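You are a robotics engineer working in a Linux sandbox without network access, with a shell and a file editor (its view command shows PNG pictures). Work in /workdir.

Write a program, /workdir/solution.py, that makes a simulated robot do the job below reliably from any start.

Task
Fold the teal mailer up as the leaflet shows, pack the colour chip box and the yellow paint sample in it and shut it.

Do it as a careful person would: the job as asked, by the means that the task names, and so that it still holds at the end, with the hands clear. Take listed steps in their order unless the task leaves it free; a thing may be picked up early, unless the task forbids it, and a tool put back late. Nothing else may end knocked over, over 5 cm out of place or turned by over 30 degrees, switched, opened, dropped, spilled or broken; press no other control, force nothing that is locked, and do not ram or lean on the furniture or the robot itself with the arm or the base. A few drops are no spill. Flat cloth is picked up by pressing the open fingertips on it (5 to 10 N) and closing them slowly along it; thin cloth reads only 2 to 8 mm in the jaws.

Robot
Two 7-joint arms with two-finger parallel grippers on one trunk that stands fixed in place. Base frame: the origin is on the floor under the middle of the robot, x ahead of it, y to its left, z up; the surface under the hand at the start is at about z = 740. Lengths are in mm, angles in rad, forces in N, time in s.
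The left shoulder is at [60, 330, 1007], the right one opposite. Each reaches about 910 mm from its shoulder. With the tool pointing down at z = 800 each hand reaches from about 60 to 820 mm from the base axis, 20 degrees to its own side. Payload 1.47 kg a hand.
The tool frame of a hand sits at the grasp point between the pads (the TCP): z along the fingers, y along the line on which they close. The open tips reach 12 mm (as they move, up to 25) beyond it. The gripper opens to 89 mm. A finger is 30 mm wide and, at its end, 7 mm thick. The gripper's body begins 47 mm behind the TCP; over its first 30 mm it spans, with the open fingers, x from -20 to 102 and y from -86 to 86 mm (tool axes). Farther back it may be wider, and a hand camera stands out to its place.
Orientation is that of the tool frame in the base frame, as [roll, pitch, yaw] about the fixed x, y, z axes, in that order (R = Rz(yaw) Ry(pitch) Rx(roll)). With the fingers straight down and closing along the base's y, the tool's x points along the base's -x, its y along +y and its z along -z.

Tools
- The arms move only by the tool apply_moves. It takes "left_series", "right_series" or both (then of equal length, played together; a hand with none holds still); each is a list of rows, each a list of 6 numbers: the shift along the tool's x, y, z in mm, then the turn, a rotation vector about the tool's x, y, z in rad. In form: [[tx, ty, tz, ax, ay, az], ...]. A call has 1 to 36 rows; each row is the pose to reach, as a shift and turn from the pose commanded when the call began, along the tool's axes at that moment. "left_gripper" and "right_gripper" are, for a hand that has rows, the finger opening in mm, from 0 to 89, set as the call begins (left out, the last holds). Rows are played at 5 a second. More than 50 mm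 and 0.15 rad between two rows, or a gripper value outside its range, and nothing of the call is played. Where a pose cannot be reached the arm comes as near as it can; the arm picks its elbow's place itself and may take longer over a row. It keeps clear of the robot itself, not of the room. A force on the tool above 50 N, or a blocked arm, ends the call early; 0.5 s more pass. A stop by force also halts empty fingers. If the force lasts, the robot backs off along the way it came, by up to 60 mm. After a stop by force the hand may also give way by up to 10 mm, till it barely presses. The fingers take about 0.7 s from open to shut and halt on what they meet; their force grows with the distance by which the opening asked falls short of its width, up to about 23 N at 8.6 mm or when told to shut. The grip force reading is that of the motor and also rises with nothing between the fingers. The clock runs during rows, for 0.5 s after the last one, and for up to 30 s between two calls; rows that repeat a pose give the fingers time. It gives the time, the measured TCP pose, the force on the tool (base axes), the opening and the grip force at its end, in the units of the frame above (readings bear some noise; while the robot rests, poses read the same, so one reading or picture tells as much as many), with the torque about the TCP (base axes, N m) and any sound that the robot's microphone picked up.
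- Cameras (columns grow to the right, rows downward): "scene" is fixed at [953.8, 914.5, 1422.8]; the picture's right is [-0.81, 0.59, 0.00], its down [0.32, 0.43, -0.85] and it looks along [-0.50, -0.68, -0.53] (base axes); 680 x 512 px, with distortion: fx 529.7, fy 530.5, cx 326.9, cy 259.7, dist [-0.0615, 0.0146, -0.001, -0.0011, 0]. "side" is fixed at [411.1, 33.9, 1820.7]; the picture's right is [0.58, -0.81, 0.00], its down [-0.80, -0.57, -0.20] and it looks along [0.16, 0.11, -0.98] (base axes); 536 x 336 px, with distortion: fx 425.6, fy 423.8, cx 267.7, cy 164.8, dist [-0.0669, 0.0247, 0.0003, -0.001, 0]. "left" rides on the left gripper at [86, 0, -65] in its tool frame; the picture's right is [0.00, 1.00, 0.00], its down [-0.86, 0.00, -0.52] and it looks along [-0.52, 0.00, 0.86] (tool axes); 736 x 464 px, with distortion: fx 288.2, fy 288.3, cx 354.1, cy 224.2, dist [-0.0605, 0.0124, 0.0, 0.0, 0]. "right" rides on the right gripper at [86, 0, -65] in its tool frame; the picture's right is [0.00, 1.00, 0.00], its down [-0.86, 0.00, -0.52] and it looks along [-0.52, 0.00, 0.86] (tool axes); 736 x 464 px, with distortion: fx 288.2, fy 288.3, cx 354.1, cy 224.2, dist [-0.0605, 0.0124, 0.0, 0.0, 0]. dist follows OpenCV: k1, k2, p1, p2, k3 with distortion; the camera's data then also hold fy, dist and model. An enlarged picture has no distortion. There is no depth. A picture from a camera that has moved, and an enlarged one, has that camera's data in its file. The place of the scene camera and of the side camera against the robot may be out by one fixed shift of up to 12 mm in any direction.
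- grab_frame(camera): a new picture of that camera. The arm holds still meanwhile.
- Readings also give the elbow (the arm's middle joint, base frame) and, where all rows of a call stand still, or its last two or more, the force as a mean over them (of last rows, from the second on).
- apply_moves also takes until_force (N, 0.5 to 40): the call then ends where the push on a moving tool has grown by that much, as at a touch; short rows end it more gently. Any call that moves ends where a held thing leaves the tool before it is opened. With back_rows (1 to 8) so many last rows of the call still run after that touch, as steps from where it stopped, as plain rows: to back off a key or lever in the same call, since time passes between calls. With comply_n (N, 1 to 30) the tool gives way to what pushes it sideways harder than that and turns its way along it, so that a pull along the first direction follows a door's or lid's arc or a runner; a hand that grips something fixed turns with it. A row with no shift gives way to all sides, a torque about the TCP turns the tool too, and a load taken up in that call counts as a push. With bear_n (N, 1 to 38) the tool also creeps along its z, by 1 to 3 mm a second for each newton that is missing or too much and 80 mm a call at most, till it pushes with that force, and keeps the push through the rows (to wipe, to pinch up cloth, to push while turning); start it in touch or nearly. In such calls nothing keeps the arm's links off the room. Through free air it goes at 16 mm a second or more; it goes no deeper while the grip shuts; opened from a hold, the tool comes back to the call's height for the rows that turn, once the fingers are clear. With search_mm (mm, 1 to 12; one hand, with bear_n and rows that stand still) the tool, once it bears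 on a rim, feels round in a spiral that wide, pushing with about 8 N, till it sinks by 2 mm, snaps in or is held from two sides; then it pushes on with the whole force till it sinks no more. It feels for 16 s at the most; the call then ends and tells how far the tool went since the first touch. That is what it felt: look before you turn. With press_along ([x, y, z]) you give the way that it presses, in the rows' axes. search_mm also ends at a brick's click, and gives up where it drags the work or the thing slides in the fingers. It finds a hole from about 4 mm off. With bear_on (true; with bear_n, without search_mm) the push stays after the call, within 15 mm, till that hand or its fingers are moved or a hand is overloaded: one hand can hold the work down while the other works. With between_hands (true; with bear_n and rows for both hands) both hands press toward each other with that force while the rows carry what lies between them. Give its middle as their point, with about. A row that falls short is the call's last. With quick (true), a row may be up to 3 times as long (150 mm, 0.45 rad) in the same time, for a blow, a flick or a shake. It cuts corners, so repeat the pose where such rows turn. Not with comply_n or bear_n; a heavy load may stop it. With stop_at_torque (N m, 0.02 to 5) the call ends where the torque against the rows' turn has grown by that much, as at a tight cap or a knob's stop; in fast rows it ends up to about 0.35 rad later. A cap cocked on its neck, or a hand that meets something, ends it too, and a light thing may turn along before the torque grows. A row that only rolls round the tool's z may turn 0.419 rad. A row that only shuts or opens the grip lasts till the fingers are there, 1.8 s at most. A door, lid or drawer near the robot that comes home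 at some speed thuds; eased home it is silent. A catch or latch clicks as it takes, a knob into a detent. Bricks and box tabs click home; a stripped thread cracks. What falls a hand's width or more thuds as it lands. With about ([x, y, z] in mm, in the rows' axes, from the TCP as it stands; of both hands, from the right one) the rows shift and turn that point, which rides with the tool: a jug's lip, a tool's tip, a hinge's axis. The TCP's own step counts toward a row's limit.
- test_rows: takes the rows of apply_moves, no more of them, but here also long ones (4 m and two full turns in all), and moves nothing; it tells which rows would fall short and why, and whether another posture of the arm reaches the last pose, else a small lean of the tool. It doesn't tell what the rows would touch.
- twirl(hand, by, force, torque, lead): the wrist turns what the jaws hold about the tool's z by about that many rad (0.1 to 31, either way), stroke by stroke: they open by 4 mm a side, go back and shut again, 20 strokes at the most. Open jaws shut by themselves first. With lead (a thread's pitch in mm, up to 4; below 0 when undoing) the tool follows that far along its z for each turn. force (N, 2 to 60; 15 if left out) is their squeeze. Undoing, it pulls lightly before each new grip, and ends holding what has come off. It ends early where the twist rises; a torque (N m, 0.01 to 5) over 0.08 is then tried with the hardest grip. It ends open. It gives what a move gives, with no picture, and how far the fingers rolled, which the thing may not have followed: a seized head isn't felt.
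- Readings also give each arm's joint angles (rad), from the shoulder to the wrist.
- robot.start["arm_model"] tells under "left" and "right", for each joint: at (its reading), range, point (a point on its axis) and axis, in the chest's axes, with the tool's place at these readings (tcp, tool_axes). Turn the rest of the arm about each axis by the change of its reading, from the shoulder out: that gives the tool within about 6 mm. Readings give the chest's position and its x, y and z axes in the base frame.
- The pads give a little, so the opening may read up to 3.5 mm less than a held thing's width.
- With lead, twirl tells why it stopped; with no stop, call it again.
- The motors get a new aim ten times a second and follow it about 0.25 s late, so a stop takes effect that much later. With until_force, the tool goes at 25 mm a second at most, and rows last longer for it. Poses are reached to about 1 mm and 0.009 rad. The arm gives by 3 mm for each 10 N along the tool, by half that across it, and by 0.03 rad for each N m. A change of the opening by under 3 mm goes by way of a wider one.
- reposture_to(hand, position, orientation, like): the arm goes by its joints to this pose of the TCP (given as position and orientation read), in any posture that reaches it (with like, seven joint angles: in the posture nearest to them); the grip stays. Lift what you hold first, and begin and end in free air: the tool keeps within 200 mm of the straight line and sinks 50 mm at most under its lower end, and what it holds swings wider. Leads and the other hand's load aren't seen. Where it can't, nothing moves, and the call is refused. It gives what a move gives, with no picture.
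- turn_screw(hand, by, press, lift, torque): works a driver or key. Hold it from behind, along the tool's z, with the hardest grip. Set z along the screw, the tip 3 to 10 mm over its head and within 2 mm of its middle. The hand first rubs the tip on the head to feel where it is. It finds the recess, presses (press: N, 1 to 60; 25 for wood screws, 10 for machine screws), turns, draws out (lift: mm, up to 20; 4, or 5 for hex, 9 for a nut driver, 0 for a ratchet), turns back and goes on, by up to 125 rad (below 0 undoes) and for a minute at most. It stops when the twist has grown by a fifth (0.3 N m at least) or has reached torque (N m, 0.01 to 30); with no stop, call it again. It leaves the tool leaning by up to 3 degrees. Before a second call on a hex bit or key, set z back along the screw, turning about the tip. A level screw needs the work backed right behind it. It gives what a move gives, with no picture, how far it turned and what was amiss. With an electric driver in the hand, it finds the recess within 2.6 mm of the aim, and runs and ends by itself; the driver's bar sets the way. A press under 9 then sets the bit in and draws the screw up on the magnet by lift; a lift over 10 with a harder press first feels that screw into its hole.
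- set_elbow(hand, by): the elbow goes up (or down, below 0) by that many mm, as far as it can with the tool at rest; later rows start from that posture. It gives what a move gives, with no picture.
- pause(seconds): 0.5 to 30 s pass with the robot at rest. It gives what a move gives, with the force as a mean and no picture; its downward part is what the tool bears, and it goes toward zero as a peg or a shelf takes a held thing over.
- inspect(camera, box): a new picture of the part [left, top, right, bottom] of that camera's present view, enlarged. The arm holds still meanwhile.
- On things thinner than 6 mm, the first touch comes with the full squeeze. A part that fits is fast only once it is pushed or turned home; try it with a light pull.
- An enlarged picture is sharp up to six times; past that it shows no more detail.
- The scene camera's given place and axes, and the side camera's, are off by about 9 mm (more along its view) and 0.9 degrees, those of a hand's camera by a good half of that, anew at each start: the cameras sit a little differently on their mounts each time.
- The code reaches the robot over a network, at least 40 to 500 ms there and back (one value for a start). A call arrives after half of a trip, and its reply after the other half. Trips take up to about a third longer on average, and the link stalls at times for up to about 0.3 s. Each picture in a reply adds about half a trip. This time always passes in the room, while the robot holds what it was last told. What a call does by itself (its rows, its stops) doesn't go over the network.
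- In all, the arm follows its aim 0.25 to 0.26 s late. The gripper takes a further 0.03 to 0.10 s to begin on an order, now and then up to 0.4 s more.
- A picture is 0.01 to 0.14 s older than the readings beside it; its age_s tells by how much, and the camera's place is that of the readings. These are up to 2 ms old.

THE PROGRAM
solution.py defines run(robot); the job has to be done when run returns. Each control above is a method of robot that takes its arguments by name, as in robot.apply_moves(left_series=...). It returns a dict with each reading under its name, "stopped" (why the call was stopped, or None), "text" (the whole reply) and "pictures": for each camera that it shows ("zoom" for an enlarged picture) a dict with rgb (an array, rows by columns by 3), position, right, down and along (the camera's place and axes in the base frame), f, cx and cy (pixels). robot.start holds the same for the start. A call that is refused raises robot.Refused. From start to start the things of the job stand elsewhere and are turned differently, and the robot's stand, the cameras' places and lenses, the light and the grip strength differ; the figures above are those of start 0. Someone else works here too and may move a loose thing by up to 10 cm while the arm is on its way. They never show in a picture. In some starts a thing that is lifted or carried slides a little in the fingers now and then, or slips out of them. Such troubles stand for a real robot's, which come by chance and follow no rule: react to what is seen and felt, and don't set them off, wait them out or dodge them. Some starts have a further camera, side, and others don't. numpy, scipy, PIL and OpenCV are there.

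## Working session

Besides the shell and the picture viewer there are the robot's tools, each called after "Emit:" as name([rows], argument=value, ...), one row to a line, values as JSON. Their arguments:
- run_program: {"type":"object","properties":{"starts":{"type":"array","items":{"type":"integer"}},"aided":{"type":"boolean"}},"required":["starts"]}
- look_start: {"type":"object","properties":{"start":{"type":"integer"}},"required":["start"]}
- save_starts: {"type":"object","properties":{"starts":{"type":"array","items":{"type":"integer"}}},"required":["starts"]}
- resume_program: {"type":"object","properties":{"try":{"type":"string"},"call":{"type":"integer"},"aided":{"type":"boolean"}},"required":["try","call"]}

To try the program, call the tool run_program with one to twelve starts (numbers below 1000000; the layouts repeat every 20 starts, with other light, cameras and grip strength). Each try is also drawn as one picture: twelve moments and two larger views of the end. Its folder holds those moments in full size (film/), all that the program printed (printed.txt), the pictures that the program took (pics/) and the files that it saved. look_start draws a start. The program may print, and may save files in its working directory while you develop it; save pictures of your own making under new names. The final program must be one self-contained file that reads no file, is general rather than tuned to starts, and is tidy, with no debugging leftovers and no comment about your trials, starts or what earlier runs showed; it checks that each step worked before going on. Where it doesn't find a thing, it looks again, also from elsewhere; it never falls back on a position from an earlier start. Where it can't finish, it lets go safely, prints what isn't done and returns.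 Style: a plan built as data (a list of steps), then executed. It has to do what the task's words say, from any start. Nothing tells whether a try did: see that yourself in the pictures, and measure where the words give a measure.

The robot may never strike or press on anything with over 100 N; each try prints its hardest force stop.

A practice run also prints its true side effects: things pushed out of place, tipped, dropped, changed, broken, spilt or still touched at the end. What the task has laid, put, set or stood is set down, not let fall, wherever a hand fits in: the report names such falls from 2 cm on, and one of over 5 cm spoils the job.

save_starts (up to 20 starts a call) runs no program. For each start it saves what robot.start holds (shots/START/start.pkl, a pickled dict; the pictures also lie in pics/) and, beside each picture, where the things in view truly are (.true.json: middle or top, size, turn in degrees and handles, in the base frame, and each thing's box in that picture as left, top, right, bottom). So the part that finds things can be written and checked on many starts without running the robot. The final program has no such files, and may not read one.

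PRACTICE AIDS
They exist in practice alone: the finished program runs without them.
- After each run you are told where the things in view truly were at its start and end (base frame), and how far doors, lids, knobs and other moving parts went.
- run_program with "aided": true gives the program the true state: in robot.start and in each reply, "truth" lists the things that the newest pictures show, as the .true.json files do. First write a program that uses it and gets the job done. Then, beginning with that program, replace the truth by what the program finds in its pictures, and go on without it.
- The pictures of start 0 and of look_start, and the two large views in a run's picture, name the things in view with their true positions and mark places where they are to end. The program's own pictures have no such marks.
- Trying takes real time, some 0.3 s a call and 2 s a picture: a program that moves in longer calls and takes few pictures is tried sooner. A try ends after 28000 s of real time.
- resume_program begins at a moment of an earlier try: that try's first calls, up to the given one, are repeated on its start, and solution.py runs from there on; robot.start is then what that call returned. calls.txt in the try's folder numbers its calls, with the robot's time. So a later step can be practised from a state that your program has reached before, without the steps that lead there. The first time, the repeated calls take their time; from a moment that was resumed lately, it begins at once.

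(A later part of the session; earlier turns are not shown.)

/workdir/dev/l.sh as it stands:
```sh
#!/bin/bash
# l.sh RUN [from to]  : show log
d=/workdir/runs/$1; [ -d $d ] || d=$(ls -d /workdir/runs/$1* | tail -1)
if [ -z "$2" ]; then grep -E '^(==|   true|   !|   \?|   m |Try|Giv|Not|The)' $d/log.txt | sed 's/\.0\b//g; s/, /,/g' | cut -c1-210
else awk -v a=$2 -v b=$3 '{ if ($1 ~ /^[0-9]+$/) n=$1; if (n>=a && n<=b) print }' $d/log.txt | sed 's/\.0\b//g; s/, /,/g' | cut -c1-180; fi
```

Emit:
run_program(starts=[0,11,3,6,1,2], aided=true)

```text
start 0: the program ran to its end; ended at 902 s after 436 calls; force stops 0; side effects: none; picture: runs/051_start0/film.png
truly, at the start (base frame, mm): teal mailer middle [560.0, 73.0, 741.0], turned -122.0 degrees; colour chip box middle [566.0, -156.0, 748.0], turned 50.0 degrees; teal mailer inside top [563.0, 71.0, 743.0], turned -122.0 degrees; yellow paint sample middle [574.0, 381.0, 750.0], turned 100.0 degrees; teal mailer right inner wall middle [466.0, -78.0, 741.0], turned to -0.0 degrees (shut 90.0, open 0.0); teal mailer right wall top middle [483.0, -51.0, 741.0], turned to -0.0 degrees (shut 90.0, open 0.0); teal mailer right outer wall middle [500.0, -23.0, 741.0], turned to -0.0 degrees (shut 90.0, open 0.0); teal mailer right back ear middle [573.0, -56.0, 741.0], turned to 0.0 degrees (shut 90.0, open 0.0); teal mailer right front ear middle [438.0, 28.0, 741.0], turned to -0.0 degrees (shut 90.0, open 0.0); teal mailer right lid wing middle [647.0, -91.0, 741.0], turned to 0.0 degrees (shut 90.0, open 0.0); teal mailer back wall middle [629.0, 30.0, 741.0], turned to -0.0 degrees (shut 90.0, open 0.0); teal mailer front wall middle [492.0, 116.0, 741.0], turned to 0.0 degrees (shut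 90.0, open 0.0); teal mailer lid middle [696.0, -12.0, 741.0], turned to -0.0 degrees (shut 90.0, open 0.0); teal mailer tuck flap middle [760.0, -52.0, 741.0], turned to -0.0 degrees (shut 90.0, open 0.0); teal mailer left back ear middle [682.0, 118.0, 741.0], turned to 0.0 degrees (shut 90.0, open 0.0); teal mailer left front ear middle [547.0, 202.0, 741.0], turned to -0.0 degrees (shut 90.0, open 0.0)
truly, at the end (base frame, mm): teal mailer middle [534.0, 41.0, 741.0], turned 93.0 degrees; teal mailer left wall top middle [538.0, -40.0, 801.0], turned to 89.1 degrees (shut 90.0, open 0.0); teal mailer right wall top middle [530.0, 121.0, 801.0], turned to 84.3 degrees (shut 90.0, open 0.0); teal mailer right front ear middle [560.0, 122.0, 771.0], turned to 89.4 degrees (shut 90.0, open 0.0); teal mailer left outer wall middle [538.0, -43.0, 771.0], turned to 89.5 degrees (shut 90.0, open 0.0); teal mailer right outer wall middle [529.0, 124.0, 771.0], turned to 89.5 degrees (shut 90.0, open 0.0); teal mailer left front ear middle [568.0, -38.0, 771.0], turned to 89.4 degrees (shut 90.0, open 0.0); teal mailer left lid wing middle [537.0, -32.0, 777.0], turned to 89.0 degrees (shut 90.0, open 0.0); teal mailer left inner wall middle [538.0, -36.0, 772.0], turned to 90.2 degrees (shut 90.0, open 0.0); teal mailer right inner wall middle [530.0, 117.0, 773.0], turned to 95.0 degrees (shut 90.0, open 0.0); teal mailer lid middle [534.0, 40.0, 798.0], turned to 91.3 degrees (shut 90.0, open 0.0); teal mailer front wall middle [587.0, 43.0, 771.0], turned to 87.1 degrees (shut 90.0, open 0.0); teal mailer tuck flap middle [583.0, 43.0, 770.0], turned to 88.2 degrees (shut 90.0, open 0.0); teal mailer back wall middle [483.0, 38.0, 771.0], turned to 91.3 degrees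 (shut 90.0, open 0.0); mailer leaflet middle [931.0, 67.0, 873.0], turned -88.0 degrees
truly, parts that move: teal mailer right inner wall turns from 90 (shut) to 0 (open) degrees: -0 at the start, -0 to 109 on the way, 95 at the end; teal mailer right wall top turns from 90 (shut) to 0 (open) degrees: -0 at the start, -0 to 90.4 on the way, 84.3 at the end; teal mailer right outer wall turns from 90 (shut) to 0 (open) degrees: -0 at the start, -0 to 90.4 on the way, 89.5 at the end; teal mailer right back ear turns from 90 (shut) to 0 (open) degrees: 0 at the start, -26.7 to 158 on the way, 89.5 at the end; teal mailer right front ear turns from 90 (shut) to 0 (open) degrees: -0 at the start, -14.4 to 163 on the way, 89.4 at the end; teal mailer right lid wing turns from 90 (shut) to 0 (open) degrees: 0 at the start, 0 to 168.3 on the way, 89 at the end; teal mailer back wall turns from 90 (shut) to 0 (open) degrees: -0 at the start, -0 to 148.6 on the way, 91.3 at the end; teal mailer front wall turns from 90 (shut) to 0 (open) degrees: 0 at the start, 0 to 143.5 on the way, 87.1 at the end
Trying to fold up the front wall: the pad slipped off the front edge.
Trying to fold up the front wall: the pad slipped off the front edge.
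The mailer is folded, packed and shut.

start 11: the program ran to its end; ended at 692 s after 400 calls; force stops 2, the hardest at 53 N; side effects: none; picture: runs/051_start11/film.png
truly, at the start (base frame, mm): teal mailer middle [648.0, -73.0, 741.0], turned 144.0 degrees; colour chip box middle [758.0, -391.0, 748.0], turned -139.0 degrees; teal mailer inside top [646.0, -76.0, 743.0], turned 144.0 degrees; yellow paint sample middle [636.0, 243.0, 750.0], turned -141.0 degrees; teal mailer right inner wall middle [504.0, 31.0, 741.0], turned to -0.0 degrees (shut 90.0, open 0.0); teal mailer right wall top middle [530.0, 12.0, 741.0], turned to -0.0 degrees (shut 90.0, open 0.0); teal mailer right front ear middle [611.0, 52.0, 741.0], turned to -0.0 degrees (shut 90.0, open 0.0); teal mailer right outer wall middle [556.0, -7.0, 741.0], turned to -0.0 degrees (shut 90.0, open 0.0); teal mailer right back ear middle [519.0, -78.0, 741.0], turned to 0.0 degrees (shut 90.0, open 0.0); teal mailer front wall middle [695.0, -7.0, 741.0], turned to 0.0 degrees (shut 90.0, open 0.0); teal mailer right lid wing middle [479.0, -149.0, 741.0], turned to 0.0 degrees (shut 90.0, open 0.0); teal mailer back wall middle [601.0, -139.0, 741.0], turned to -0.0 degrees (shut 90.0, open 0.0); teal mailer lid middle [555.0, -203.0, 741.0], turned to -0.0 degrees (shut 90.0, open 0.0); teal mailer left front ear middle [778.0, -67.0, 741.0], turned to -0.0 degrees (shut 90.0, open 0.0); teal mailer left outer wall middle [740.0, -138.0, 741.0], turned to -0.0 degrees (shut 90.0, open 0.0); teal mailer left back ear middle [685.0, -197.0, 741.0], turned to 0.0 degrees (shut 90.0, open 0.0)
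truly, at the end (base frame, mm): teal mailer middle [538.0, 40.0, 741.0], turned 88.0 degrees; colour chip box middle [758.0, -391.0, 748.0], turned -139.0 degrees; teal mailer inside top [534.0, 41.0, 743.0], turned 88.0 degrees; yellow paint sample middle [645.0, 360.0, 750.0], turned 180.0 degrees; teal mailer right wall top middle [542.0, 161.0, 791.0], turned to 44.0 degrees (shut 90.0, open 0.0); teal mailer right inner wall middle [541.0, 134.0, 805.0], turned to 62.5 degrees (shut 90.0, open 0.0); teal mailer right lid wing middle [471.0, 136.0, 849.0], turned to -1.1 degrees (shut 90.0, open 0.0); teal mailer left inner wall middle [534.0, -136.0, 754.0], turned to 1.0 degrees (shut 90.0, open 0.0); teal mailer left lid wing middle [467.0, -51.0, 849.0], turned to 1.1 degrees (shut 90.0, open 0.0); teal mailer left wall top middle [534.0, -105.0, 749.0], turned to 1.0 degrees (shut 90.0, open 0.0); teal mailer right outer wall middle [541.0, 142.0, 765.0], turned to 50.9 degrees (shut 90.0, open 0.0); teal mailer left front ear middle [569.0, -42.0, 772.0], turned to 86.1 degrees (shut 90.0, open 0.0); teal mailer right front ear middle [574.0, 122.0, 772.0], turned to 84.8 degrees (shut 90.0, open 0.0); teal mailer left outer wall middle [535.0, -72.0, 745.0], turned to 6.9 degrees (shut 90.0, open 0.0); teal mailer right back ear middle [507.0, 124.0, 773.0], turned to 82.4 degrees (shut 90.0, open 0.0); teal mailer left back ear middle [502.0, -42.0, 773.0], turned to 82.0 degrees (shut 90.0, open 0.0)
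truly, parts that move: teal mailer right inner wall turns from 90 (shut) to 0 (open) degrees: -0 at the start, -0 to 110 on the way, 62.5 at the end; teal mailer right wall top turns from 90 (shut) to 0 (open) degrees: -0 at the start, -0 to 85.9 on the way, 44 at the end; teal mailer right front ear turns from 90 (shut) to 0 (open) degrees: -0 at the start, -14.5 to 163.4 on the way, 84.8 at the end; teal mailer right outer wall turns from 90 (shut) to 0 (open) degrees: -0 at the start, -0 to 90.4 on the way, 50.9 at the end; teal mailer right back ear turns from 90 (shut) to 0 (open) degrees: 0 at the start, -26.6 to 158.3 on the way, 82.4 at the end; teal mailer front wall turns from 90 (shut) to 0 (open) degrees: 0 at the start, 0 to 143.6 on the way, 82.6 at the end; teal mailer right lid wing turns from 90 (shut) to 0 (open) degrees: 0 at the start, -1.2 to 1.5 on the way, -1.1 at the end; teal mailer back wall turns from 90 (shut) to 0 (open) degrees: -0 at the start, -0 to 148.6 on the way, 80.7 at the end
Trying to fold up the front wall: the pad slipped off the front edge.
Trying to fold up the front wall: the pad slipped off the front edge.
Trying to fold up the front wall: the pad slipped off the front edge.
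Trying to roll in the left side wall: stopped in row 6 (left hand): the force on the tool passed its limit at 52 N (the readings are from after the stop); the commanded pose is now the measured one.
Trying to roll in the left side wall: the rolled wall is not square between the fingers.
Trying to roll in the left side wall: stopped in row 5 (left hand): the force on the tool passed its limit at 53 N (the readings are from after the stop); the commanded pose is now the measured one.
Not done: roll in the left side wall; roll in the right side wall; pack the yellow paint sample; make room beside it; pack the colour chip box; fold the lid's left wing; fold the lid's right wing; fold the tuck flap; shut the lid.

start 3: the program ran to its end; ended at 760 s after 444 calls; force stops 0; side effects: none; picture: runs/051_start3/film.png
truly, at the start (base frame, mm): teal mailer middle [657.0, 97.0, 741.0], turned 67.0 degrees; colour chip box middle [489.0, -320.0, 748.0], turned -144.0 degrees; teal mailer inside top [653.0, 99.0, 743.0], turned 67.0 degrees; yellow paint sample middle [530.0, 342.0, 750.0], turned -61.0 degrees; teal mailer left inner wall middle [588.0, -67.0, 741.0], turned to -0.0 degrees (shut 90.0, open 0.0); teal mailer left back ear middle [544.0, 34.0, 741.0], turned to 0.0 degrees (shut 90.0, open 0.0); teal mailer left wall top middle [600.0, -37.0, 741.0], turned to -0.0 degrees (shut 90.0, open 0.0); teal mailer left lid wing middle [473.0, 74.0, 741.0], turned to 0.0 degrees (shut 90.0, open 0.0); teal mailer left outer wall middle [613.0, -7.0, 741.0], turned to -0.0 degrees (shut 90.0, open 0.0); teal mailer tuck flap middle [440.0, 189.0, 741.0], turned to -0.0 degrees (shut 90.0, open 0.0); teal mailer left front ear middle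 [690.0, -28.0, 741.0], turned to -0.0 degrees (shut 90.0, open 0.0); teal mailer back wall middle [582.0, 129.0, 741.0], turned to -0.0 degrees (shut 90.0, open 0.0); teal mailer lid middle [509.0, 160.0, 741.0], turned to -0.0 degrees (shut 90.0, open 0.0); teal mailer right lid wing middle [545.0, 246.0, 741.0], turned to 0.0 degrees (shut 90.0, open 0.0); teal mailer right back ear middle [624.0, 222.0, 741.0], turned to 0.0 degrees (shut 90.0, open 0.0); teal mailer front wall middle [731.0, 66.0, 741.0], turned to 0.0 degrees (shut 90.0, open 0.0)
truly, at the end (base frame, mm): teal mailer middle [530.0, 40.0, 741.0], turned 87.0 degrees; teal mailer right wall top middle [535.0, 121.0, 801.0], turned to 87.0 degrees (shut 90.0, open 0.0); teal mailer left wall top middle [526.0, -40.0, 801.0], turned to 80.8 degrees (shut 90.0, open 0.0); teal mailer left front ear middle [556.0, -41.0, 771.0], turned to 89.4 degrees (shut 90.0, open 0.0); teal mailer right outer wall middle [535.0, 124.0, 771.0], turned to 89.5 degrees (shut 90.0, open 0.0); teal mailer left outer wall middle [526.0, -43.0, 771.0], turned to 89.6 degrees (shut 90.0, open 0.0); teal mailer right front ear middle [565.0, 119.0, 771.0], turned to 89.4 degrees (shut 90.0, open 0.0); teal mailer right lid wing middle [533.0, 113.0, 777.0], turned to 89.0 degrees (shut 90.0, open 0.0); teal mailer right inner wall middle [535.0, 117.0, 772.0], turned to 92.3 degrees (shut 90.0, open 0.0); teal mailer left inner wall middle [526.0, -36.0, 773.0], turned to 98.4 degrees (shut 90.0, open 0.0); teal mailer lid middle [530.0, 40.0, 798.0], turned to 91.3 degrees (shut 90.0, open 0.0); teal mailer front wall middle [583.0, 38.0, 771.0], turned to 87.3 degrees (shut 90.0, open 0.0); teal mailer tuck flap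 middle [579.0, 38.0, 770.0], turned to 88.2 degrees (shut 90.0, open 0.0); teal mailer back wall middle [480.0, 43.0, 771.0], turned to 91.3 degrees (shut 90.0, open 0.0); mailer leaflet middle [943.0, 52.0, 873.0], turned -75.0 degrees
truly, parts that move: teal mailer left inner wall turns from 90 (shut) to 0 (open) degrees: -0 at the start, -0 to 109.8 on the way, 98.4 at the end; teal mailer left back ear turns from 90 (shut) to 0 (open) degrees: 0 at the start, -30.2 to 156.4 on the way, 89.5 at the end; teal mailer left wall top turns from 90 (shut) to 0 (open) degrees: -0 at the start, -0.7 to 93.4 on the way, 80.8 at the end; teal mailer left lid wing turns from 90 (shut) to 0 (open) degrees: 0 at the start, 0 to 169.4 on the way, 89 at the end; teal mailer left outer wall turns from 90 (shut) to 0 (open) degrees: -0 at the start, -0.1 to 90.5 on the way, 89.6 at the end; teal mailer tuck flap turns from 90 (shut) to 0 (open) degrees: -0 at the start, -0 to 107.7 on the way, 88.2 at the end; teal mailer left front ear turns from 90 (shut) to 0 (open) degrees: -0 at the start, -17.5 to 161.4 on the way, 89.4 at the end; teal mailer back wall turns from 90 (shut) to 0 (open) degrees: -0 at the start, -0 to 150 on the way, 91.3 at the end
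Trying to fold up the front wall: the pad slipped off the front edge.
The mailer is folded, packed and shut.

start 6: the program ran to its end; ended at 681 s after 355 calls; force stops 1, the hardest at 52 N; side effects: none; picture: runs/051_start6/film.png
truly, at the start (base frame, mm): teal mailer middle [549.0, -79.0, 741.0], turned -57.0 degrees; colour chip box middle [704.0, -349.0, 748.0], turned -97.0 degrees; teal mailer inside top [552.0, -77.0, 743.0], turned -57.0 degrees; yellow paint sample middle [648.0, 311.0, 750.0], turned -179.0 degrees; teal mailer left inner wall middle [451.0, 70.0, 741.0], turned to -0.0 degrees (shut 90.0, open 0.0); teal mailer left wall top middle [469.0, 43.0, 741.0], turned to -0.0 degrees (shut 90.0, open 0.0); teal mailer left outer wall middle [487.0, 16.0, 741.0], turned to -0.0 degrees (shut 90.0, open 0.0); teal mailer left back ear middle [559.0, 51.0, 741.0], turned to 0.0 degrees (shut 90.0, open 0.0); teal mailer left front ear middle [426.0, -37.0, 741.0], turned to -0.0 degrees (shut 90.0, open 0.0); teal mailer left lid wing middle [632.0, 88.0, 741.0], turned to 0.0 degrees (shut 90.0, open 0.0); teal mailer back wall middle [617.0, -34.0, 741.0], turned to -0.0 degrees (shut 90.0, open 0.0); teal mailer front wall middle [481.0, -123.0, 741.0], turned to 0.0 degrees (shut 90.0, open 0.0); teal mailer lid middle [683.0, 9.0, 741.0], turned to -0.0 degrees (shut 90.0, open 0.0); teal mailer tuck flap middle [746.0, 51.0, 741.0], turned to -0.0 degrees (shut 90.0, open 0.0); teal mailer right back ear middle [672.0, -121.0, 741.0], turned to 0.0 degrees (shut 90.0, open 0.0); teal mailer right outer wall middle [611.0, -173.0, 741.0], turned to -0.0 degrees (shut 90.0, open 0.0)
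truly, at the end (base frame, mm): teal mailer middle [535.0, 43.0, 741.0], turned 87.0 degrees; colour chip box middle [704.0, -349.0, 748.0], turned -97.0 degrees; teal mailer inside top [531.0, 44.0, 743.0], turned 87.0 degrees; yellow paint sample middle [642.0, 361.0, 750.0], turned -180.0 degrees; teal mailer right wall top middle [541.0, 164.0, 791.0], turned to 40.5 degrees (shut 90.0, open 0.0); teal mailer right inner wall middle [540.0, 139.0, 807.0], turned to 61.9 degrees (shut 90.0, open 0.0); teal mailer right lid wing middle [472.0, 140.0, 849.0], turned to 1.3 degrees (shut 90.0, open 0.0); teal mailer left inner wall middle [526.0, -133.0, 754.0], turned to 0.4 degrees (shut 90.0, open 0.0); teal mailer left lid wing middle [462.0, -46.0, 849.0], turned to 0.1 degrees (shut 90.0, open 0.0); teal mailer left wall top middle [528.0, -102.0, 750.0], turned to 0.5 degrees (shut 90.0, open 0.0); teal mailer right outer wall middle [540.0, 146.0, 764.0], turned to 50.4 degrees (shut 90.0, open 0.0); teal mailer right front ear middle [572.0, 123.0, 772.0], turned to 86.7 degrees (shut 90.0, open 0.0); teal mailer left front ear middle [563.0, -39.0, 772.0], turned to 86.3 degrees (shut 90.0, open 0.0); teal mailer right back ear middle [505.0, 128.0, 773.0], turned to 81.1 degrees (shut 90.0, open 0.0); teal mailer left outer wall middle [529.0, -69.0, 745.0], turned to 7.4 degrees (shut 90.0, open 0.0); teal mailer left back ear middle [497.0, -37.0, 773.0], turned to 83.4 degrees (shut 90.0, open 0.0)
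truly, parts that move: teal mailer left inner wall turns from 90 (shut) to 0 (open) degrees: -0 at the start, -0 to 0.9 on the way, 0.4 at the end; teal mailer left wall top turns from 90 (shut) to 0 (open) degrees: -0 at the start, -0.8 to 0.7 on the way, 0.5 at the end; teal mailer left outer wall turns from 90 (shut) to 0 (open) degrees: -0 at the start, -0.1 to 20.1 on the way, 7.4 at the end; teal mailer left back ear turns from 90 (shut) to 0 (open) degrees: 0 at the start, -26.6 to 160 on the way, 83.4 at the end; teal mailer left front ear turns from 90 (shut) to 0 (open) degrees: -0 at the start, -15.8 to 165.7 on the way, 86.3 at the end; teal mailer left lid wing turns from 90 (shut) to 0 (open) degrees: 0 at the start, 0 to 0.2 on the way, 0.1 at the end; teal mailer back wall turns from 90 (shut) to 0 (open) degrees: -0 at the start, -0 to 148.6 on the way, 80.8 at the end; teal mailer front wall turns from 90 (shut) to 0 (open) degrees: 0 at the start, 0 to 144 on the way, 83.1 at the end
Trying to fold up the front wall: the pad slipped off the front edge.
Trying to roll in the left side wall: stopped in row 5 (left hand): the force on the tool passed its limit at 52 N (the readings are from after the stop); the commanded pose is now the measured one.
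Trying to roll in the left side wall: the rolled wall is not square between the fingers.
Trying to roll in the left side wall: the rolled wall is not square between the fingers.
Not done: roll in the left side wall; roll in the right side wall; pack the yellow paint sample; make room beside it; pack the colour chip box; fold the lid's left wing; fold the lid's right wing; fold the tuck flap; shut the lid.

start 1: the program ran to its end; ended at 924 s after 443 calls; force stops 0; side effects: none; picture: runs/051_start1/film.png
truly, at the start (base frame, mm): teal mailer middle [686.0, -34.0, 741.0], turned 69.0 degrees; colour chip box middle [507.0, -158.0, 748.0], turned 83.0 degrees; teal mailer inside top [682.0, -33.0, 743.0], turned 69.0 degrees; yellow paint sample middle [689.0, 262.0, 750.0], turned -130.0 degrees; teal mailer left inner wall middle [622.0, -200.0, 741.0], turned to -0.0 degrees (shut 90.0, open 0.0); teal mailer left wall top middle [634.0, -171.0, 741.0], turned to -0.0 degrees (shut 90.0, open 0.0); teal mailer left back ear middle [575.0, -102.0, 741.0], turned to 0.0 degrees (shut 90.0, open 0.0); teal mailer left lid wing middle [502.0, -64.0, 741.0], turned to 0.0 degrees (shut 90.0, open 0.0); teal mailer left outer wall middle [646.0, -140.0, 741.0], turned to -0.0 degrees (shut 90.0, open 0.0); teal mailer left front ear middle [724.0, -158.0, 741.0], turned to -0.0 degrees (shut 90.0, open 0.0); teal mailer back wall middle [610.0, -5.0, 741.0], turned to -0.0 degrees (shut 90.0, open 0.0); teal mailer lid middle [536.0, 23.0, 741.0], turned to -0.0 degrees (shut 90.0, open 0.0); teal mailer tuck flap middle [465.0, 50.0, 741.0], turned to -0.0 degrees (shut 90.0, open 0.0); teal mailer front wall middle [761.0, -63.0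, 741.0], turned to 0.0 degrees (shut 90.0, open 0.0); teal mailer right lid wing middle [569.0, 110.0, 741.0], turned to 0.0 degrees (shut 90.0, open 0.0); teal mailer right back ear middle [648.0, 90.0, 741.0], turned to 0.0 degrees (shut 90.0, open 0.0)
truly, at the end (base frame, mm): teal mailer middle [530.0, 35.0, 741.0], turned 92.0 degrees; teal mailer left wall top middle [533.0, -45.0, 800.0], turned to 91.2 degrees (shut 90.0, open 0.0); teal mailer right wall top middle [527.0, 115.0, 801.0], turned to 83.5 degrees (shut 90.0, open 0.0); teal mailer left outer wall middle [533.0, -49.0, 771.0], turned to 89.5 degrees (shut 90.0, open 0.0); teal mailer left front ear middle [565.0, -44.0, 771.0], turned to 89.4 degrees (shut 90.0, open 0.0); teal mailer left lid wing middle [532.0, -37.0, 777.0], turned to 89.0 degrees (shut 90.0, open 0.0); teal mailer left inner wall middle [533.0, -41.0, 772.0], turned to 88.1 degrees (shut 90.0, open 0.0); teal mailer right front ear middle [559.0, 116.0, 771.0], turned to 89.4 degrees (shut 90.0, open 0.0); teal mailer right outer wall middle [527.0, 118.0, 771.0], turned to 89.6 degrees (shut 90.0, open 0.0); teal mailer right inner wall middle [527.0, 111.0, 773.0], turned to 95.8 degrees (shut 90.0, open 0.0); teal mailer right lid wing middle [527.0, 107.0, 777.0], turned to 89.3 degrees (shut 90.0, open 0.0); teal mailer lid middle [530.0, 35.0, 798.0], turned to 91.3 degrees (shut 90.0, open 0.0); teal mailer tuck flap middle [579.0, 37.0, 770.0], turned to 88.1 degrees (shut 90.0, open 0.0); teal mailer front wall middle [584.0, 37.0, 771.0], turned to 85.1 degrees (shut 90.0, open 0.0); teal mailer back wall middle [480.0, 33.0, 771.0], turned to 91.3 degrees (shut 90.0, open 0.0)
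truly, parts that move: teal mailer left inner wall turns from 90 (shut) to 0 (open) degrees: -0 at the start, -0 to 108.7 on the way, 88.1 at the end; teal mailer left wall top turns from 90 (shut) to 0 (open) degrees: -0 at the start, -0.7 to 97.6 on the way, 91.2 at the end; teal mailer left back ear turns from 90 (shut) to 0 (open) degrees: 0 at the start, -29.5 to 160.4 on the way, 89.5 at the end; teal mailer left lid wing turns from 90 (shut) to 0 (open) degrees: 0 at the start, 0 to 167.2 on the way, 89 at the end; teal mailer left outer wall turns from 90 (shut) to 0 (open) degrees: -0 at the start, -0.1 to 90.4 on the way, 89.5 at the end; teal mailer left front ear turns from 90 (shut) to 0 (open) degrees: -0 at the start, -14.9 to 164.4 on the way, 89.4 at the end; teal mailer back wall turns from 90 (shut) to 0 (open) degrees: -0 at the start, -0 to 149.7 on the way, 91.3 at the end; teal mailer lid turns from 90 (shut) to 0 (open) degrees: -0 at the start, -32.4 to 91.4 on the way, 91.3 at the end
The mailer is folded, packed and shut.

start 2: the program ran to its end; ended at 807 s after 420 calls; force stops 0; side effects: none; picture: runs/051_start2/film.png
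truly, at the start (base frame, mm): teal mailer middle [550.0, 85.0, 741.0], turned -78.0 degrees; colour chip box middle [542.0, -325.0, 748.0], turned -25.0 degrees; teal mailer inside top [554.0, 86.0, 743.0], turned -78.0 degrees; yellow paint sample middle [589.0, 459.0, 750.0], turned -58.0 degrees; teal mailer left inner wall middle [514.0, 259.0, 741.0], turned to -0.0 degrees (shut 90.0, open 0.0); teal mailer left wall top middle [520.0, 228.0, 741.0], turned to -0.0 degrees (shut 90.0, open 0.0); teal mailer left outer wall middle [527.0, 196.0, 741.0], turned to -0.0 degrees (shut 90.0, open 0.0); teal mailer left front ear middle [451.0, 169.0, 741.0], turned to -0.0 degrees (shut 90.0, open 0.0); teal mailer left back ear middle [607.0, 202.0, 741.0], turned to 0.0 degrees (shut 90.0, open 0.0); teal mailer right front ear middle [493.0, -32.0, 741.0], turned to -0.0 degrees (shut 90.0, open 0.0); teal mailer front wall middle [471.0, 69.0, 741.0], turned to 0.0 degrees (shut 90.0, open 0.0); teal mailer right inner wall middle [586.0, -89.0, 741.0], turned to -0.0 degrees (shut 90.0, open 0.0); teal mailer right wall top middle [580.0, -58.0, 741.0], turned to -0.0 degrees (shut 90.0, open 0.0); teal mailer right outer wall middle [573.0, -26.0, 741.0], turned to -0.0 degrees (shut 90.0, open 0.0); teal mailer left lid wing middle [688.0, 209.0, 741.0], turned to 0.0 degrees (shut 90.0, open 0.0); teal mailer back wall middle [629.0, 102.0, 741.0], turned to -0.0 degrees (shut 90.0, open 0.0)
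truly, at the end (base frame, mm): teal mailer middle [530.0, 42.0, 741.0], turned 88.0 degrees; teal mailer right wall top middle [533.0, 122.0, 801.0], turned to 90.0 degrees (shut 90.0, open 0.0); teal mailer left wall top middle [526.0, -38.0, 801.0], turned to 85.4 degrees (shut 90.0, open 0.0); teal mailer right outer wall middle [533.0, 125.0, 771.0], turned to 89.5 degrees (shut 90.0, open 0.0); teal mailer right front ear middle [564.0, 121.0, 771.0], turned to 89.4 degrees (shut 90.0, open 0.0); teal mailer left front ear middle [557.0, -40.0, 771.0], turned to 89.4 degrees (shut 90.0, open 0.0); teal mailer left outer wall middle [526.0, -42.0, 771.0], turned to 89.5 degrees (shut 90.0, open 0.0); teal mailer right lid wing middle [532.0, 114.0, 777.0], turned to 89.0 degrees (shut 90.0, open 0.0); teal mailer right inner wall middle [533.0, 118.0, 772.0], turned to 89.3 degrees (shut 90.0, open 0.0); teal mailer left lid wing middle [526.0, -31.0, 777.0], turned to 89.0 degrees (shut 90.0, open 0.0); teal mailer left inner wall middle [527.0, -35.0, 772.0], turned to 93.8 degrees (shut 90.0, open 0.0); teal mailer lid middle [529.0, 42.0, 798.0], turned to 91.3 degrees (shut 90.0, open 0.0); teal mailer front wall middle [583.0, 40.0, 771.0], turned to 86.5 degrees (shut 90.0, open 0.0); teal mailer tuck flap middle [579.0, 40.0, 770.0], turned to 88.1 degrees (shut 90.0, open 0.0); teal mailer back wall middle [479.0, 44.0, 771.0], turned to 91.3 degrees (shut 90.0, open 0.0); mailer leaflet middle [962.0, 99.0, 873.0], turned -96.0 degrees
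truly, parts that move: teal mailer left inner wall turns from 90 (shut) to 0 (open) degrees: -0 at the start, -0 to 109.4 on the way, 93.8 at the end; teal mailer left wall top turns from 90 (shut) to 0 (open) degrees: -0 at the start, -0.8 to 95.9 on the way, 85.4 at the end; teal mailer left outer wall turns from 90 (shut) to 0 (open) degrees: -0 at the start, -0.1 to 90.4 on the way, 89.5 at the end; teal mailer left front ear turns from 90 (shut) to 0 (open) degrees: -0 at the start, -15.7 to 163.4 on the way, 89.4 at the end; teal mailer left back ear turns from 90 (shut) to 0 (open) degrees: 0 at the start, -28.5 to 158.8 on the way, 89.5 at the end; teal mailer right front ear turns from 90 (shut) to 0 (open) degrees: -0 at the start, -15.7 to 162.3 on the way, 89.4 at the end; teal mailer front wall turns from 90 (shut) to 0 (open) degrees: 0 at the start, 0 to 144 on the way, 86.5 at the end; teal mailer right inner wall turns from 90 (shut) to 0 (open) degrees: -0 at the start, -0 to 108.2 on the way, 89.3 at the end
Trying to pack the yellow paint sample: it slipped out of the fingers.
Trying to shut the lid: stopped in row 8 (right hand): the arm was blocked; the commanded pose is now the measured one.
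The mailer is folded, packed and shut.
```

```bash
cd /workdir; dev/l.sh 051_start11 | cut -c1-200; echo; dev/l.sh 051_start6 | cut -c1-200
```

```text
   m share 0.81 err(2,-1.9,0.2) cpu 1 
== find the mailer and the goods call 14 t=18 cpu=9 E-376 clicks 0 M(647.5,-70.3,144.6)  | (636.1,244.1,39.4) (755.5,-386.6,41.9)
   true M(648,-73,144.3)  | (636,243,-141) (758,-391,-139)
   m share 0.81 err(2.1,-1.8,0.3) cpu 1.5 
== move the goods out of the way call 35 t=49 cpu=12 E-378 clicks 0 M(647.3,-70.3,144.6) Rbe=4 | (650.1,350.7,2.6) (755.4,-386.6,41.8)
   true M(648,-73,144.3)  | (645,360,180) (758,-391,-139)
   ? 44 raise_front_wall left share 0.58 moved(0.2,1.1,-0.2) seen err(3.1,-0.1,0.1) believed err(2.9,-1.2,0.3) cpu 0.8
Trying to fold up the front wall: the pad slipped off the front edge.
   m share 0.81 err(1.7,-1.7,0.1) cpu 1.7 
== fold up the front wall call 63 t=94 cpu=15 E-387 clicks 0 M(644.6,-72.6,144.9)  | (649.9,350.8,1.1) (755.5,-386.6,41.6)
   true M(645,-75,144.8)  | (645,360,180) (758,-391,-139)
   ? 70 raise_front_wall left share 0.57 moved(1.1,1.6,-0.2) seen err(2.8,-0.1,-0.1) believed err(1.7,-1.7,0.1) cpu 0.7
Trying to fold up the front wall: the pad slipped off the front edge.
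   m share 0.81 err(1.7,-1.5,0.1) cpu 1.6 
== fold up the front wall call 88 t=134 cpu=18 E-363 clicks 0 M(640.5,-75.8,145.3)  | (649.9,350.7,-1) (755.5,-386.6,41.6)
   true M(641,-78,145.2)  | (645,360,180) (758,-391,-139)
   ? 95 raise_front_wall left share 0.56 moved(1.6,1.3,-0.1) seen err(3.2,-0.2,-0) believed err(1.7,-1.5,0.1) cpu 0.4
Trying to fold up the front wall: the pad slipped off the front edge.
   m share 0.81 err(1.8,-1,-0.1) cpu 1.7 
== fold up the front wall call 114 t=175 cpu=21 E-371 clicks 0 M(636.1,-78.1,145.9) FW=6 | (649.9,350.7,1.1) (755.5,-386.5,41.6)
   true M(637,-80,146) FW=5 | (645,360,180) (758,-391,-139)
   ? 122 raise_front_wall left share 0.57 moved(1.8,1.1,-0.2) seen err(3.6,0.1,-0.3) believed err(1.8,-1,-0.1) cpu 0.6
   ? 141 fold_front_wall right share 0.71 moved(0.7,0.1,0.1) seen err(0.7,0.1,0.1) believed err(0,0,0) cpu 0.7
   m share 0.69 err(0.4,0.8,0.1) cpu 1.8 
== fold up the front wall call 160 t=250 cpu=25 E-389 clicks 0 M(538.2,41.4,90.1) FW=84 | (650.2,348.9,2.7) (755.5,-386.6,41.4)
   true M(539,41,90) FW=82 | (645,360,180) (758,-391,-139)
   ? 167 fold_back_wall left share 0.76 moved(0.3,2.5,0) seen err(0.7,3.3,0.1) believed err(0.4,0.8,0.1) cpu 0.8
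   ! 184 stopped in row 3 (right hand): the held thing left the tool; the commanded pose is now the measured one
   m share 0.81 err(1.2,2.2,0.2) cpu 2.4 
== fold up the back wall call 193 t=310 cpu=30 E-353 clicks 0 M(536.8,40.3,89.1) FW=83 BW=83 Lbe=-9 Rbe=-9 | (650.4,348.9,2.7) (755.4,-386.7,41.6)
   true M(539,39,88.9) Lbe=-10 FW=82 BW=83 Rbe=-10 | (645,360,180) (758,-391,-139)
   ? 201 hold_front_wall right share 0.78 moved(-1.8,2.9,0) seen err(0.5,1.1,-0.1) believed err(2.3,-1.8,-0.2) cpu 0.7
   m share 0.75 err(1.3,1.5,0.1) cpu 3.3 
== fold in the right ears call 218 t=361 cpu=35 E-354 clicks 0 M(533.5,39.3,89.3) FW=84 BW=73 Lbe=-10 Rfe=88 Rbe=84 | (650.7,348.9,2.7) (755.4,-386.7,41.8)
   true M(535,38,89.3) Lbe=-10 FW=82 BW=72 Rfe=87 Rbe=82 | (645,360,180) (758,-391,-139)
   ? 225 hold_front_wall left share 0.78 moved(-0.1,4.3,0.5) seen err(1.3,3.9,0.5) believed err(1.3,-0.5,-0) cpu 0.6
   m share 0.77 err(1,1.6,0.3) cpu 3.7 Lfe+9
== fold in the left ears call 242 t=411 cpu=42 E-347 clicks 0 M(531.4,39,89.5) FW=84 BW=75 Lfe=94 Lbe=83 Rfe=91 Rbe=84 | (650.7,348.8,2.7) (755.5,-386.7,41.6)
   true M(533,38,89.3) Lfe=85 Lbe=82 FW=83 BW=74 Rfe=86 Rbe=82 | (645,360,180) (758,-391,-139)
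   ? 248 hold_front_wall left share 0.77 moved(-0.4,1.3,-0.4) seen err(0.6,2.9,-0.2) believed err(1,1.6,0.2) cpu 0.6
   ? 256 roll_side_wall left share 0.60 moved(-0.7,3.4,-0.4) seen err(-0.7,3,-0.4) believed err(0,-0.4,-0) cpu 0.5
   m share 0.71 err(0.7,1.3,0.2) cpu 5.6 Lfe+5 Lbe+6 Lh2+17 Lh3+28 Rfe+10
   m share 0.71 err(0.6,1.2,0.1) cpu 4.5 Lfe+17 Lh2+14 Lh3+27 Rfe+10
== roll in the left side wall call 284 t=476 cpu=56 E-347 clicks 0 M(530.8,40.6,89.4) FW=85 BW=81 Lfe=102 Lbe=85 Lh1=51 Lh2=60 Lh3=86 Rfe=96 Rbe=85 Rh1=5 Rh2=5 | (650.5,348.9,2.7) (755.4,-386.7,41.9)
   true M(532,40,89.3) Lh3=60 Lh2=46 Lfe=85 Lh1=50 Lbe=82 FW=83 BW=81 Rfe=86 Rh1=6 Rbe=82 | (645,360,180) (758,-391,-139)
   ? 291 hold_front_wall left share 0.74 moved(-0.8,2.3,0.2) seen err(1.7,2.6,0.3) believed err(2.6,0.3,0.1) cpu 0.6
   ? 299 roll_side_wall left share 0.63 moved(-1.2,2.6,-0) seen err(-0.6,3.8,0.1) believed err(0.6,1.2,0.1) cpu 0.6
   ! 305 stopped in row 6 (left hand): the force on the tool passed its limit at 52 N (the readings are from after the stop); the commanded pose is now the measured one
Trying to roll in the left side wall: stopped in row 6 (left hand): the force on the tool passed its limit at 52 N (the readings are from after the stop); the commanded pose is now the measured one.
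   m share 0.77 err(1.2,1.2,0.4) cpu 5 Lfe+19 Lh2+23 Lh3-25 Rfe+12
   m share 0.78 err(1.2,1.2,0.4) cpu 3.9 Lfe+18 Lh2+20 Lh3-22 Rfe+12
== roll in the left side wall call 322 t=543 cpu=68 E-336 clicks 0 M(530.8,42.3,88.2) FW=87 BW=81 Lfe=102 Lbe=85 Lh1=51 Lh2=61 Lh3=41 Rfe=98 Rbe=84 Rh1=6 Rh2=5 | (650,350.1,-1.5) (755.4,-386.7,41.8)
   true M(532,41,87.8) Lh3=62 Lh2=41 Lfe=85 Lh1=51 Lbe=82 FW=83 BW=81 Rfe=86 Rh1=7 Rbe=82 | (645,360,180) (758,-391,-139)
   ? 328 hold_front_wall left share 0.69 moved(-0.7,4.9,-0.1) seen err(1.6,3.2,0.3) believed err(2.3,-1.7,0.4) cpu 0.7
   ? 336 roll_side_wall left share 0.58 moved(-1.1,6.3,-0.2) seen err(2.2,4.6,0.2) believed err(3.3,-1.7,0.4) cpu 0.6
Trying to roll in the left side wall: the rolled wall is not square between the fingers.
   m share 0.77 err(0.6,1.1,0.3) cpu 4.9 Lfe+19 Lh2+17 Lh3-17 Rfe+11
   m share 0.78 err(0.7,1.1,0.4) cpu 4.5 Lfe+19 Lh2+13 Lh3-13 Rfe+11
== roll in the left side wall call 362 t=618 cpu=80 E-326 clicks 0 M(526.9,38.7,87.4) FW=87 BW=81 Lfe=104 Lbe=81 Lh1=51 Lh2=61 Lh3=50 Rfe=97 Rbe=84 Rh1=5 Rh2=6 | (650.4,349.8,3.8) (755.4,-386.7,41.8)
   true M(528,38,87.1) Lh3=62 Lh2=48 Lfe=85 Lh1=51 Lbe=82 FW=83 BW=81 Rfe=86 Rh1=7 Rbe=82 | (645,360,180) (758,-391,-139)
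   ? 369 hold_front_wall left share 0.72 moved(-0.5,6.6,-0.3) seen err(1.5,3.6,-0.3) believed err(2,-3,0) cpu 0.4
   ? 377 roll_side_wall left share 0.56 moved(-0.3,4.8,0) seen err(0.7,3.8,0) believed err(1,-1,0) cpu 0.7
   ! 383 stopped in row 5 (left hand): the force on the tool passed its limit at 53 N (the readings are from after the stop); the commanded pose is now the measured one
Trying to roll in the left side wall: stopped in row 5 (left hand): the force on the tool passed its limit at 53 N (the readings are from after the stop); the commanded pose is now the measured one.
   m share 0.73 err(1.4,1.1,0.5) cpu 3.8 Lfe+20 Lbe-5 Lh2+38 Lh3-28 Rfe+9
   m share 0.72 err(1.4,1,0.4) cpu 4 Lfe+20 Lbe-6 Lh2+36 Lh3-25 Rfe+11
== roll in the left side wall call 400 t=683 cpu=91 E-320 clicks 0 M(537,41.4,88.6) FW=86 BW=80 Lfe=105 Lbe=77 Lh1=51 Lh2=80 Lh3=37 Rfe=97 Rbe=85 Rh1=6 Rh2=5 | (650.2,349.7,-0.4) (755.4,-386.7,41.9)
   true M(538,40,88.2) Lh3=62 Lh2=44 Lfe=85 Lh1=51 Lbe=82 FW=83 BW=81 Rfe=86 Rh1=7 Rbe=82 | (645,360,180) (758,-391,-139)
Not done: roll in the left side wall; roll in the right side wall; pack the yellow paint sample; make room beside it; pack the colour chip box; fold the lid's left wing; fold the lid's right wing; fol

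   m share 0.73 err(-2.8,-0.4,0.4) cpu 1 
== find the mailer and the goods call 14 t=21 cpu=9 E-370 clicks 0 M(547.2,-76.9,-56.5)  | (644.3,304.9,-0.7) (704.9,-347.4,83.4)
   true M(549,-79,-56.8)  | (648,311,-179) (704,-349,-97)
   m share 0.73 err(-2.1,-0.4,0.4) cpu 1.5 
== move the goods out of the way call 33 t=53 cpu=11 E-368 clicks 0 M(547.5,-77.4,-56.4)  | (636.8,354.6,0.2) (704.9,-347.4,83.4)
   true M(549,-79,-56.8)  | (642,361,-180) (704,-349,-97)
   ? 42 raise_front_wall right share 0.52 moved(2.7,-1.2,-0.1) seen err(0.6,-1.6,0.3) believed err(-2.1,-0.4,0.4) cpu 0.6
Trying to fold up the front wall: the pad slipped off the front edge.
   m share 0.74 err(-1.1,-0.2,0.3) cpu 2 Lbe-6
== fold up the front wall call 60 t=102 cpu=15 E-350 clicks 0 M(543.3,-73.2,-56.5) Lbe=-6 | (637.5,354.4,-5.4) (705.1,-378.1,18.4)
   true M(544,-74,-56.8)  | (642,361,-180) (704,-349,-97)
   ? 67 raise_front_wall right share 0.51 moved(1.4,-1,-0) seen err(0.4,-1.2,0.3) believed err(-1.1,-0.2,0.3) cpu 0.4
   ? 84 fold_front_wall left share 0.70 moved(4.7,3.7,0.1) seen err(2.7,2.7,0.1) believed err(-2,-1,0) cpu 0.4
   m share 0.75 err(1.6,2.5,0.4) cpu 1.5 
== fold up the front wall call 100 t=177 cpu=18 E-380 clicks 0 M(538.5,42.6,90.4) FW=83 Lfe=-4 | (637.5,354.4,-5.4) (705.1,-378.1,18.4)
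   true M(541,41,90) FW=83 | (642,361,-180) (704,-349,-97)
   ? 106 fold_back_wall left share 0.77 moved(0.4,0.6,-0.5) seen err(2,3.1,-0.1) believed err(1.6,2.5,0.4) cpu 0.8
   ! 124 stopped in row 3 (right hand): the held thing left the tool; the commanded pose is now the measured one
   m share 0.80 err(1.8,2.1,0.5) cpu 2 
== fold up the back wall call 134 t=244 cpu=22 E-380 clicks 0 M(537.9,41.9,89.8) FW=83 BW=85 Lfe=-4 Lbe=-10 Rbe=-10 | (637.4,352.5,-4.7) (705.1,-378.1,18.4)
   true M(540,40,89.3) Rbe=-10 BW=84 FW=83 Lbe=-10 | (642,361,-180) (704,-349,-97)
   ? 142 hold_front_wall right share 0.75 moved(-3.5,2.4,0.4) seen err(-1.6,1.4,0.6) believed err(1.9,-0.9,0.3) cpu 0.5
   m share 0.81 err(1.8,2,0.5) cpu 3.4 Rfe-5
== fold in the right ears call 157 t=296 cpu=27 E-393 clicks 0 M(535,41.8,90.1) FW=83 BW=74 Lfe=-4 Lbe=-10 Rfe=81 Rbe=82 | (637.5,352.7,2.4) (705.1,-378.1,18.4)
   true M(537,40,89.6) Rbe=84 Rfe=87 BW=75 FW=83 Lbe=-10 | (642,361,-180) (704,-349,-97)
   ? 164 hold_front_wall left share 0.79 moved(-0.5,3,0.4) seen err(2.3,2.9,0.1) believed err(2.8,-0.1,-0.3) cpu 0.8
   m share 0.76 err(1.4,2.3,0.5) cpu 3.7 
== fold in the left ears call 182 t=354 cpu=32 E-378 clicks 0 M(531.7,40.4,90.5) FW=84 BW=74 Lfe=91 Lbe=82 Rfe=84 Rbe=82 Rh2=4 | (637.4,352.1,-3.1) (705.1,-378.1,18.4)
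   true M(534,39,90) Rbe=84 Rfe=87 BW=74 FW=83 Lbe=81 Lfe=87 | (642,361,-180) (704,-349,-97)
   ? 188 hold_front_wall left share 0.79 moved(0.4,3.2,0.3) seen err(2.9,2.5,0.1) believed err(2.4,-0.7,-0.2) cpu 0.5
   ? 196 roll_side_wall left share 0.58 moved(-2.9,3.6,-0.3) seen err(0.6,3.9,-0.5) believed err(3.4,0.2,-0.2) cpu 0.7
   ! 204 stopped in row 3 (left hand): the held thing left the tool; the commanded pose is now the measured one
   m share 0.74 err(1.3,2.4,0.6) cpu 4.4 Lbe-6 Lh1+7 Lh2+32 Lh3-39
   m share 0.73 err(1.3,2.2,0.5) cpu 3.9 Lfe+7 Lh2+31 Lh3-32
== roll in the left side wall call 226 t=424 cpu=45 E-372 clicks 0 M(529.8,41.3,90.8) FW=86 BW=81 Lfe=94 Lbe=85 Lh1=51 Lh2=77 Lh3=27 Rfe=84 Rbe=82 Rh1=4 Rh2=6 | (637.2,352.1,-0.1) (705.1,-378.1,18.4)
   true M(532,40,90.4) Rh1=6 Rbe=84 Rfe=86 BW=81 FW=83 Lbe=81 Lh1=51 Lfe=87 Lh2=46 Lh3=59 | (642,361,-180) (704,-349,-97)
   ? 232 hold_front_wall left share 0.76 moved(1.4,4.6,0.3) seen err(2.7,2.8,0.1) believed err(1.3,-1.8,-0.3) cpu 0.4
   ? 240 roll_side_wall left share 0.58 moved(3,3.2,-0.1) seen err(2.3,3.4,0.1) believed err(-0.7,0.2,0.2) cpu 0.8
   ! 246 stopped in row 5 (left hand): the force on the tool passed its limit at 52 N (the readings are from after the stop); the commanded pose is now the measured one
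Trying to roll in the left side wall: stopped in row 5 (left hand): the force on the tool passed its limit at 52 N (the readings are from after the stop); the commanded pose is now the measured one.
   m share 0.77 err(1.4,1.8,0.4) cpu 5.1 Lfe+7 Lbe-5 Lh2+31 Lh3-32 Rh2+5
   m share 0.76 err(1.5,1.7,0.4) cpu 3.3 Lfe+8 Lh2+27 Lh3-28 Rh2+5
== roll in the left side wall call 264 t=502 cpu=56 E-351 clicks 0 M(528.3,45.5,89.7) FW=86 BW=82 Lfe=94 Lbe=85 Lh1=51 Lh2=68 Lh3=31 Rfe=85 Rbe=83 Rh1=4 Rh2=6 | (637.4,352.8,1.5) (710,-370.8,31.4)
   true M(530,44,89.3) Rh1=7 Rbe=84 Rfe=86 BW=82 FW=83 Lbe=81 Lh1=51 Lfe=87 Lh2=41 Lh3=58 | (642,361,-180) (704,-349,-97)
   ? 272 hold_front_wall left share 0.74 moved(1.1,5.7,-0.6) seen err(2,2.7,0.1) believed err(1,-3,0.7) cpu 0.8
   ? 280 roll_side_wall left share 0.57 moved(1.2,6.3,-0.1) seen err(3.2,3.3,-0.1) believed err(2,-3,0) cpu 0.8
   ! 286 stopped in row 2 (left hand): the held thing left the tool; the commanded pose is now the measured one
Trying to roll in the left side wall: the rolled wall is not square between the fingers.
   ! 292 stopped in row 4 (left hand): the held thing left the tool; the commanded pose is now the measured one
   ! 293 stopped in row 2 (left hand): the held thing left the tool; the commanded pose is now the measured one
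   m share 0.73 err(1.4,2.2,-0.2) cpu 4.1 Lfe+7 Lh2+29 Lh3-29 Rh2+6
   m share 0.73 err(1.5,2.3,-0.2) cpu 4 Lfe+12 Lh2+26 Lh3-26 Rh2+6
== roll in the left side wall call 310 t=587 cpu=68 E-342 clicks 0 M(533.8,43.5,88.7) FW=83 BW=81 Lfe=98 Lbe=85 Lh1=51 Lh2=66 Lh3=34 Rfe=83 Rbe=83 Rh1=4 Rh2=6 | (637.8,352.3,5.4) (703.7,-354.7,83.6)
   true M(536,42,88.9) Rh1=7 Rbe=83 Rfe=86 BW=82 FW=83 Lbe=81 Lh1=50 Lfe=87 Lh2=40 Lh3=60 | (642,361,-180) (704,-349,-97)
   ? 317 hold_front_wall left share 0.67 moved(0.5,0.9,0.3) seen err(1,3.1,0.2) believed err(0.5,2.2,-0.2) cpu 0.8
   ? 325 roll_side_wall left share 0.57 moved(0.4,1.7,-0.1) seen err(0.8,4,-0.2) believed err(0.5,2.2,-0.2) cpu 0.6
   ! 331 stopped in row 3 (left hand): the held thing left the tool; the commanded pose is now the measured one
Trying to roll in the left side wall: the rolled wall is not square between the fingers.
   ! 337 stopped in row 4 (left hand): the held thing left the tool; the commanded pose is now the measured one
   ! 338 stopped in row 2 (left hand): the held thing left the tool; the commanded pose is now the measured one
   m share 0.72 err(1.6,1.9,0.1) cpu 3.5 Lfe+13 Lh2+26 Lh3-26 Rh2+6
   m share 0.72 err(1.6,1.9,0.1) cpu 3.2 Lfe+7 Lh2+25 Lh3-25 Rh2+6
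== roll in the left side wall call 355 t=671 cpu=78 E-329 clicks 0 M(533.2,44.7,87.2) FW=85 BW=81 Lfe=94 Lbe=86 Lh1=50 Lh2=65 Lh3=37 Rfe=85 Rbe=83 Rh1=4 Rh2=7 | (637.1,352.6,-3.1) (704.5,-350.2,82.5)
   true M(535,43,87.1) Rh1=7 Rbe=83 Rfe=86 BW=81 FW=83 Lbe=81 Lh1=50 Lfe=87 Lh2=40 Lh3=62 | (642,361,-180) (704,-349,-97)
Not done: roll in the left side wall; roll in the right side wall; pack the yellow paint sample; make room beside it; pack the colour chip box; fold the lid's left wing; fold the lid's right wing; fol
```

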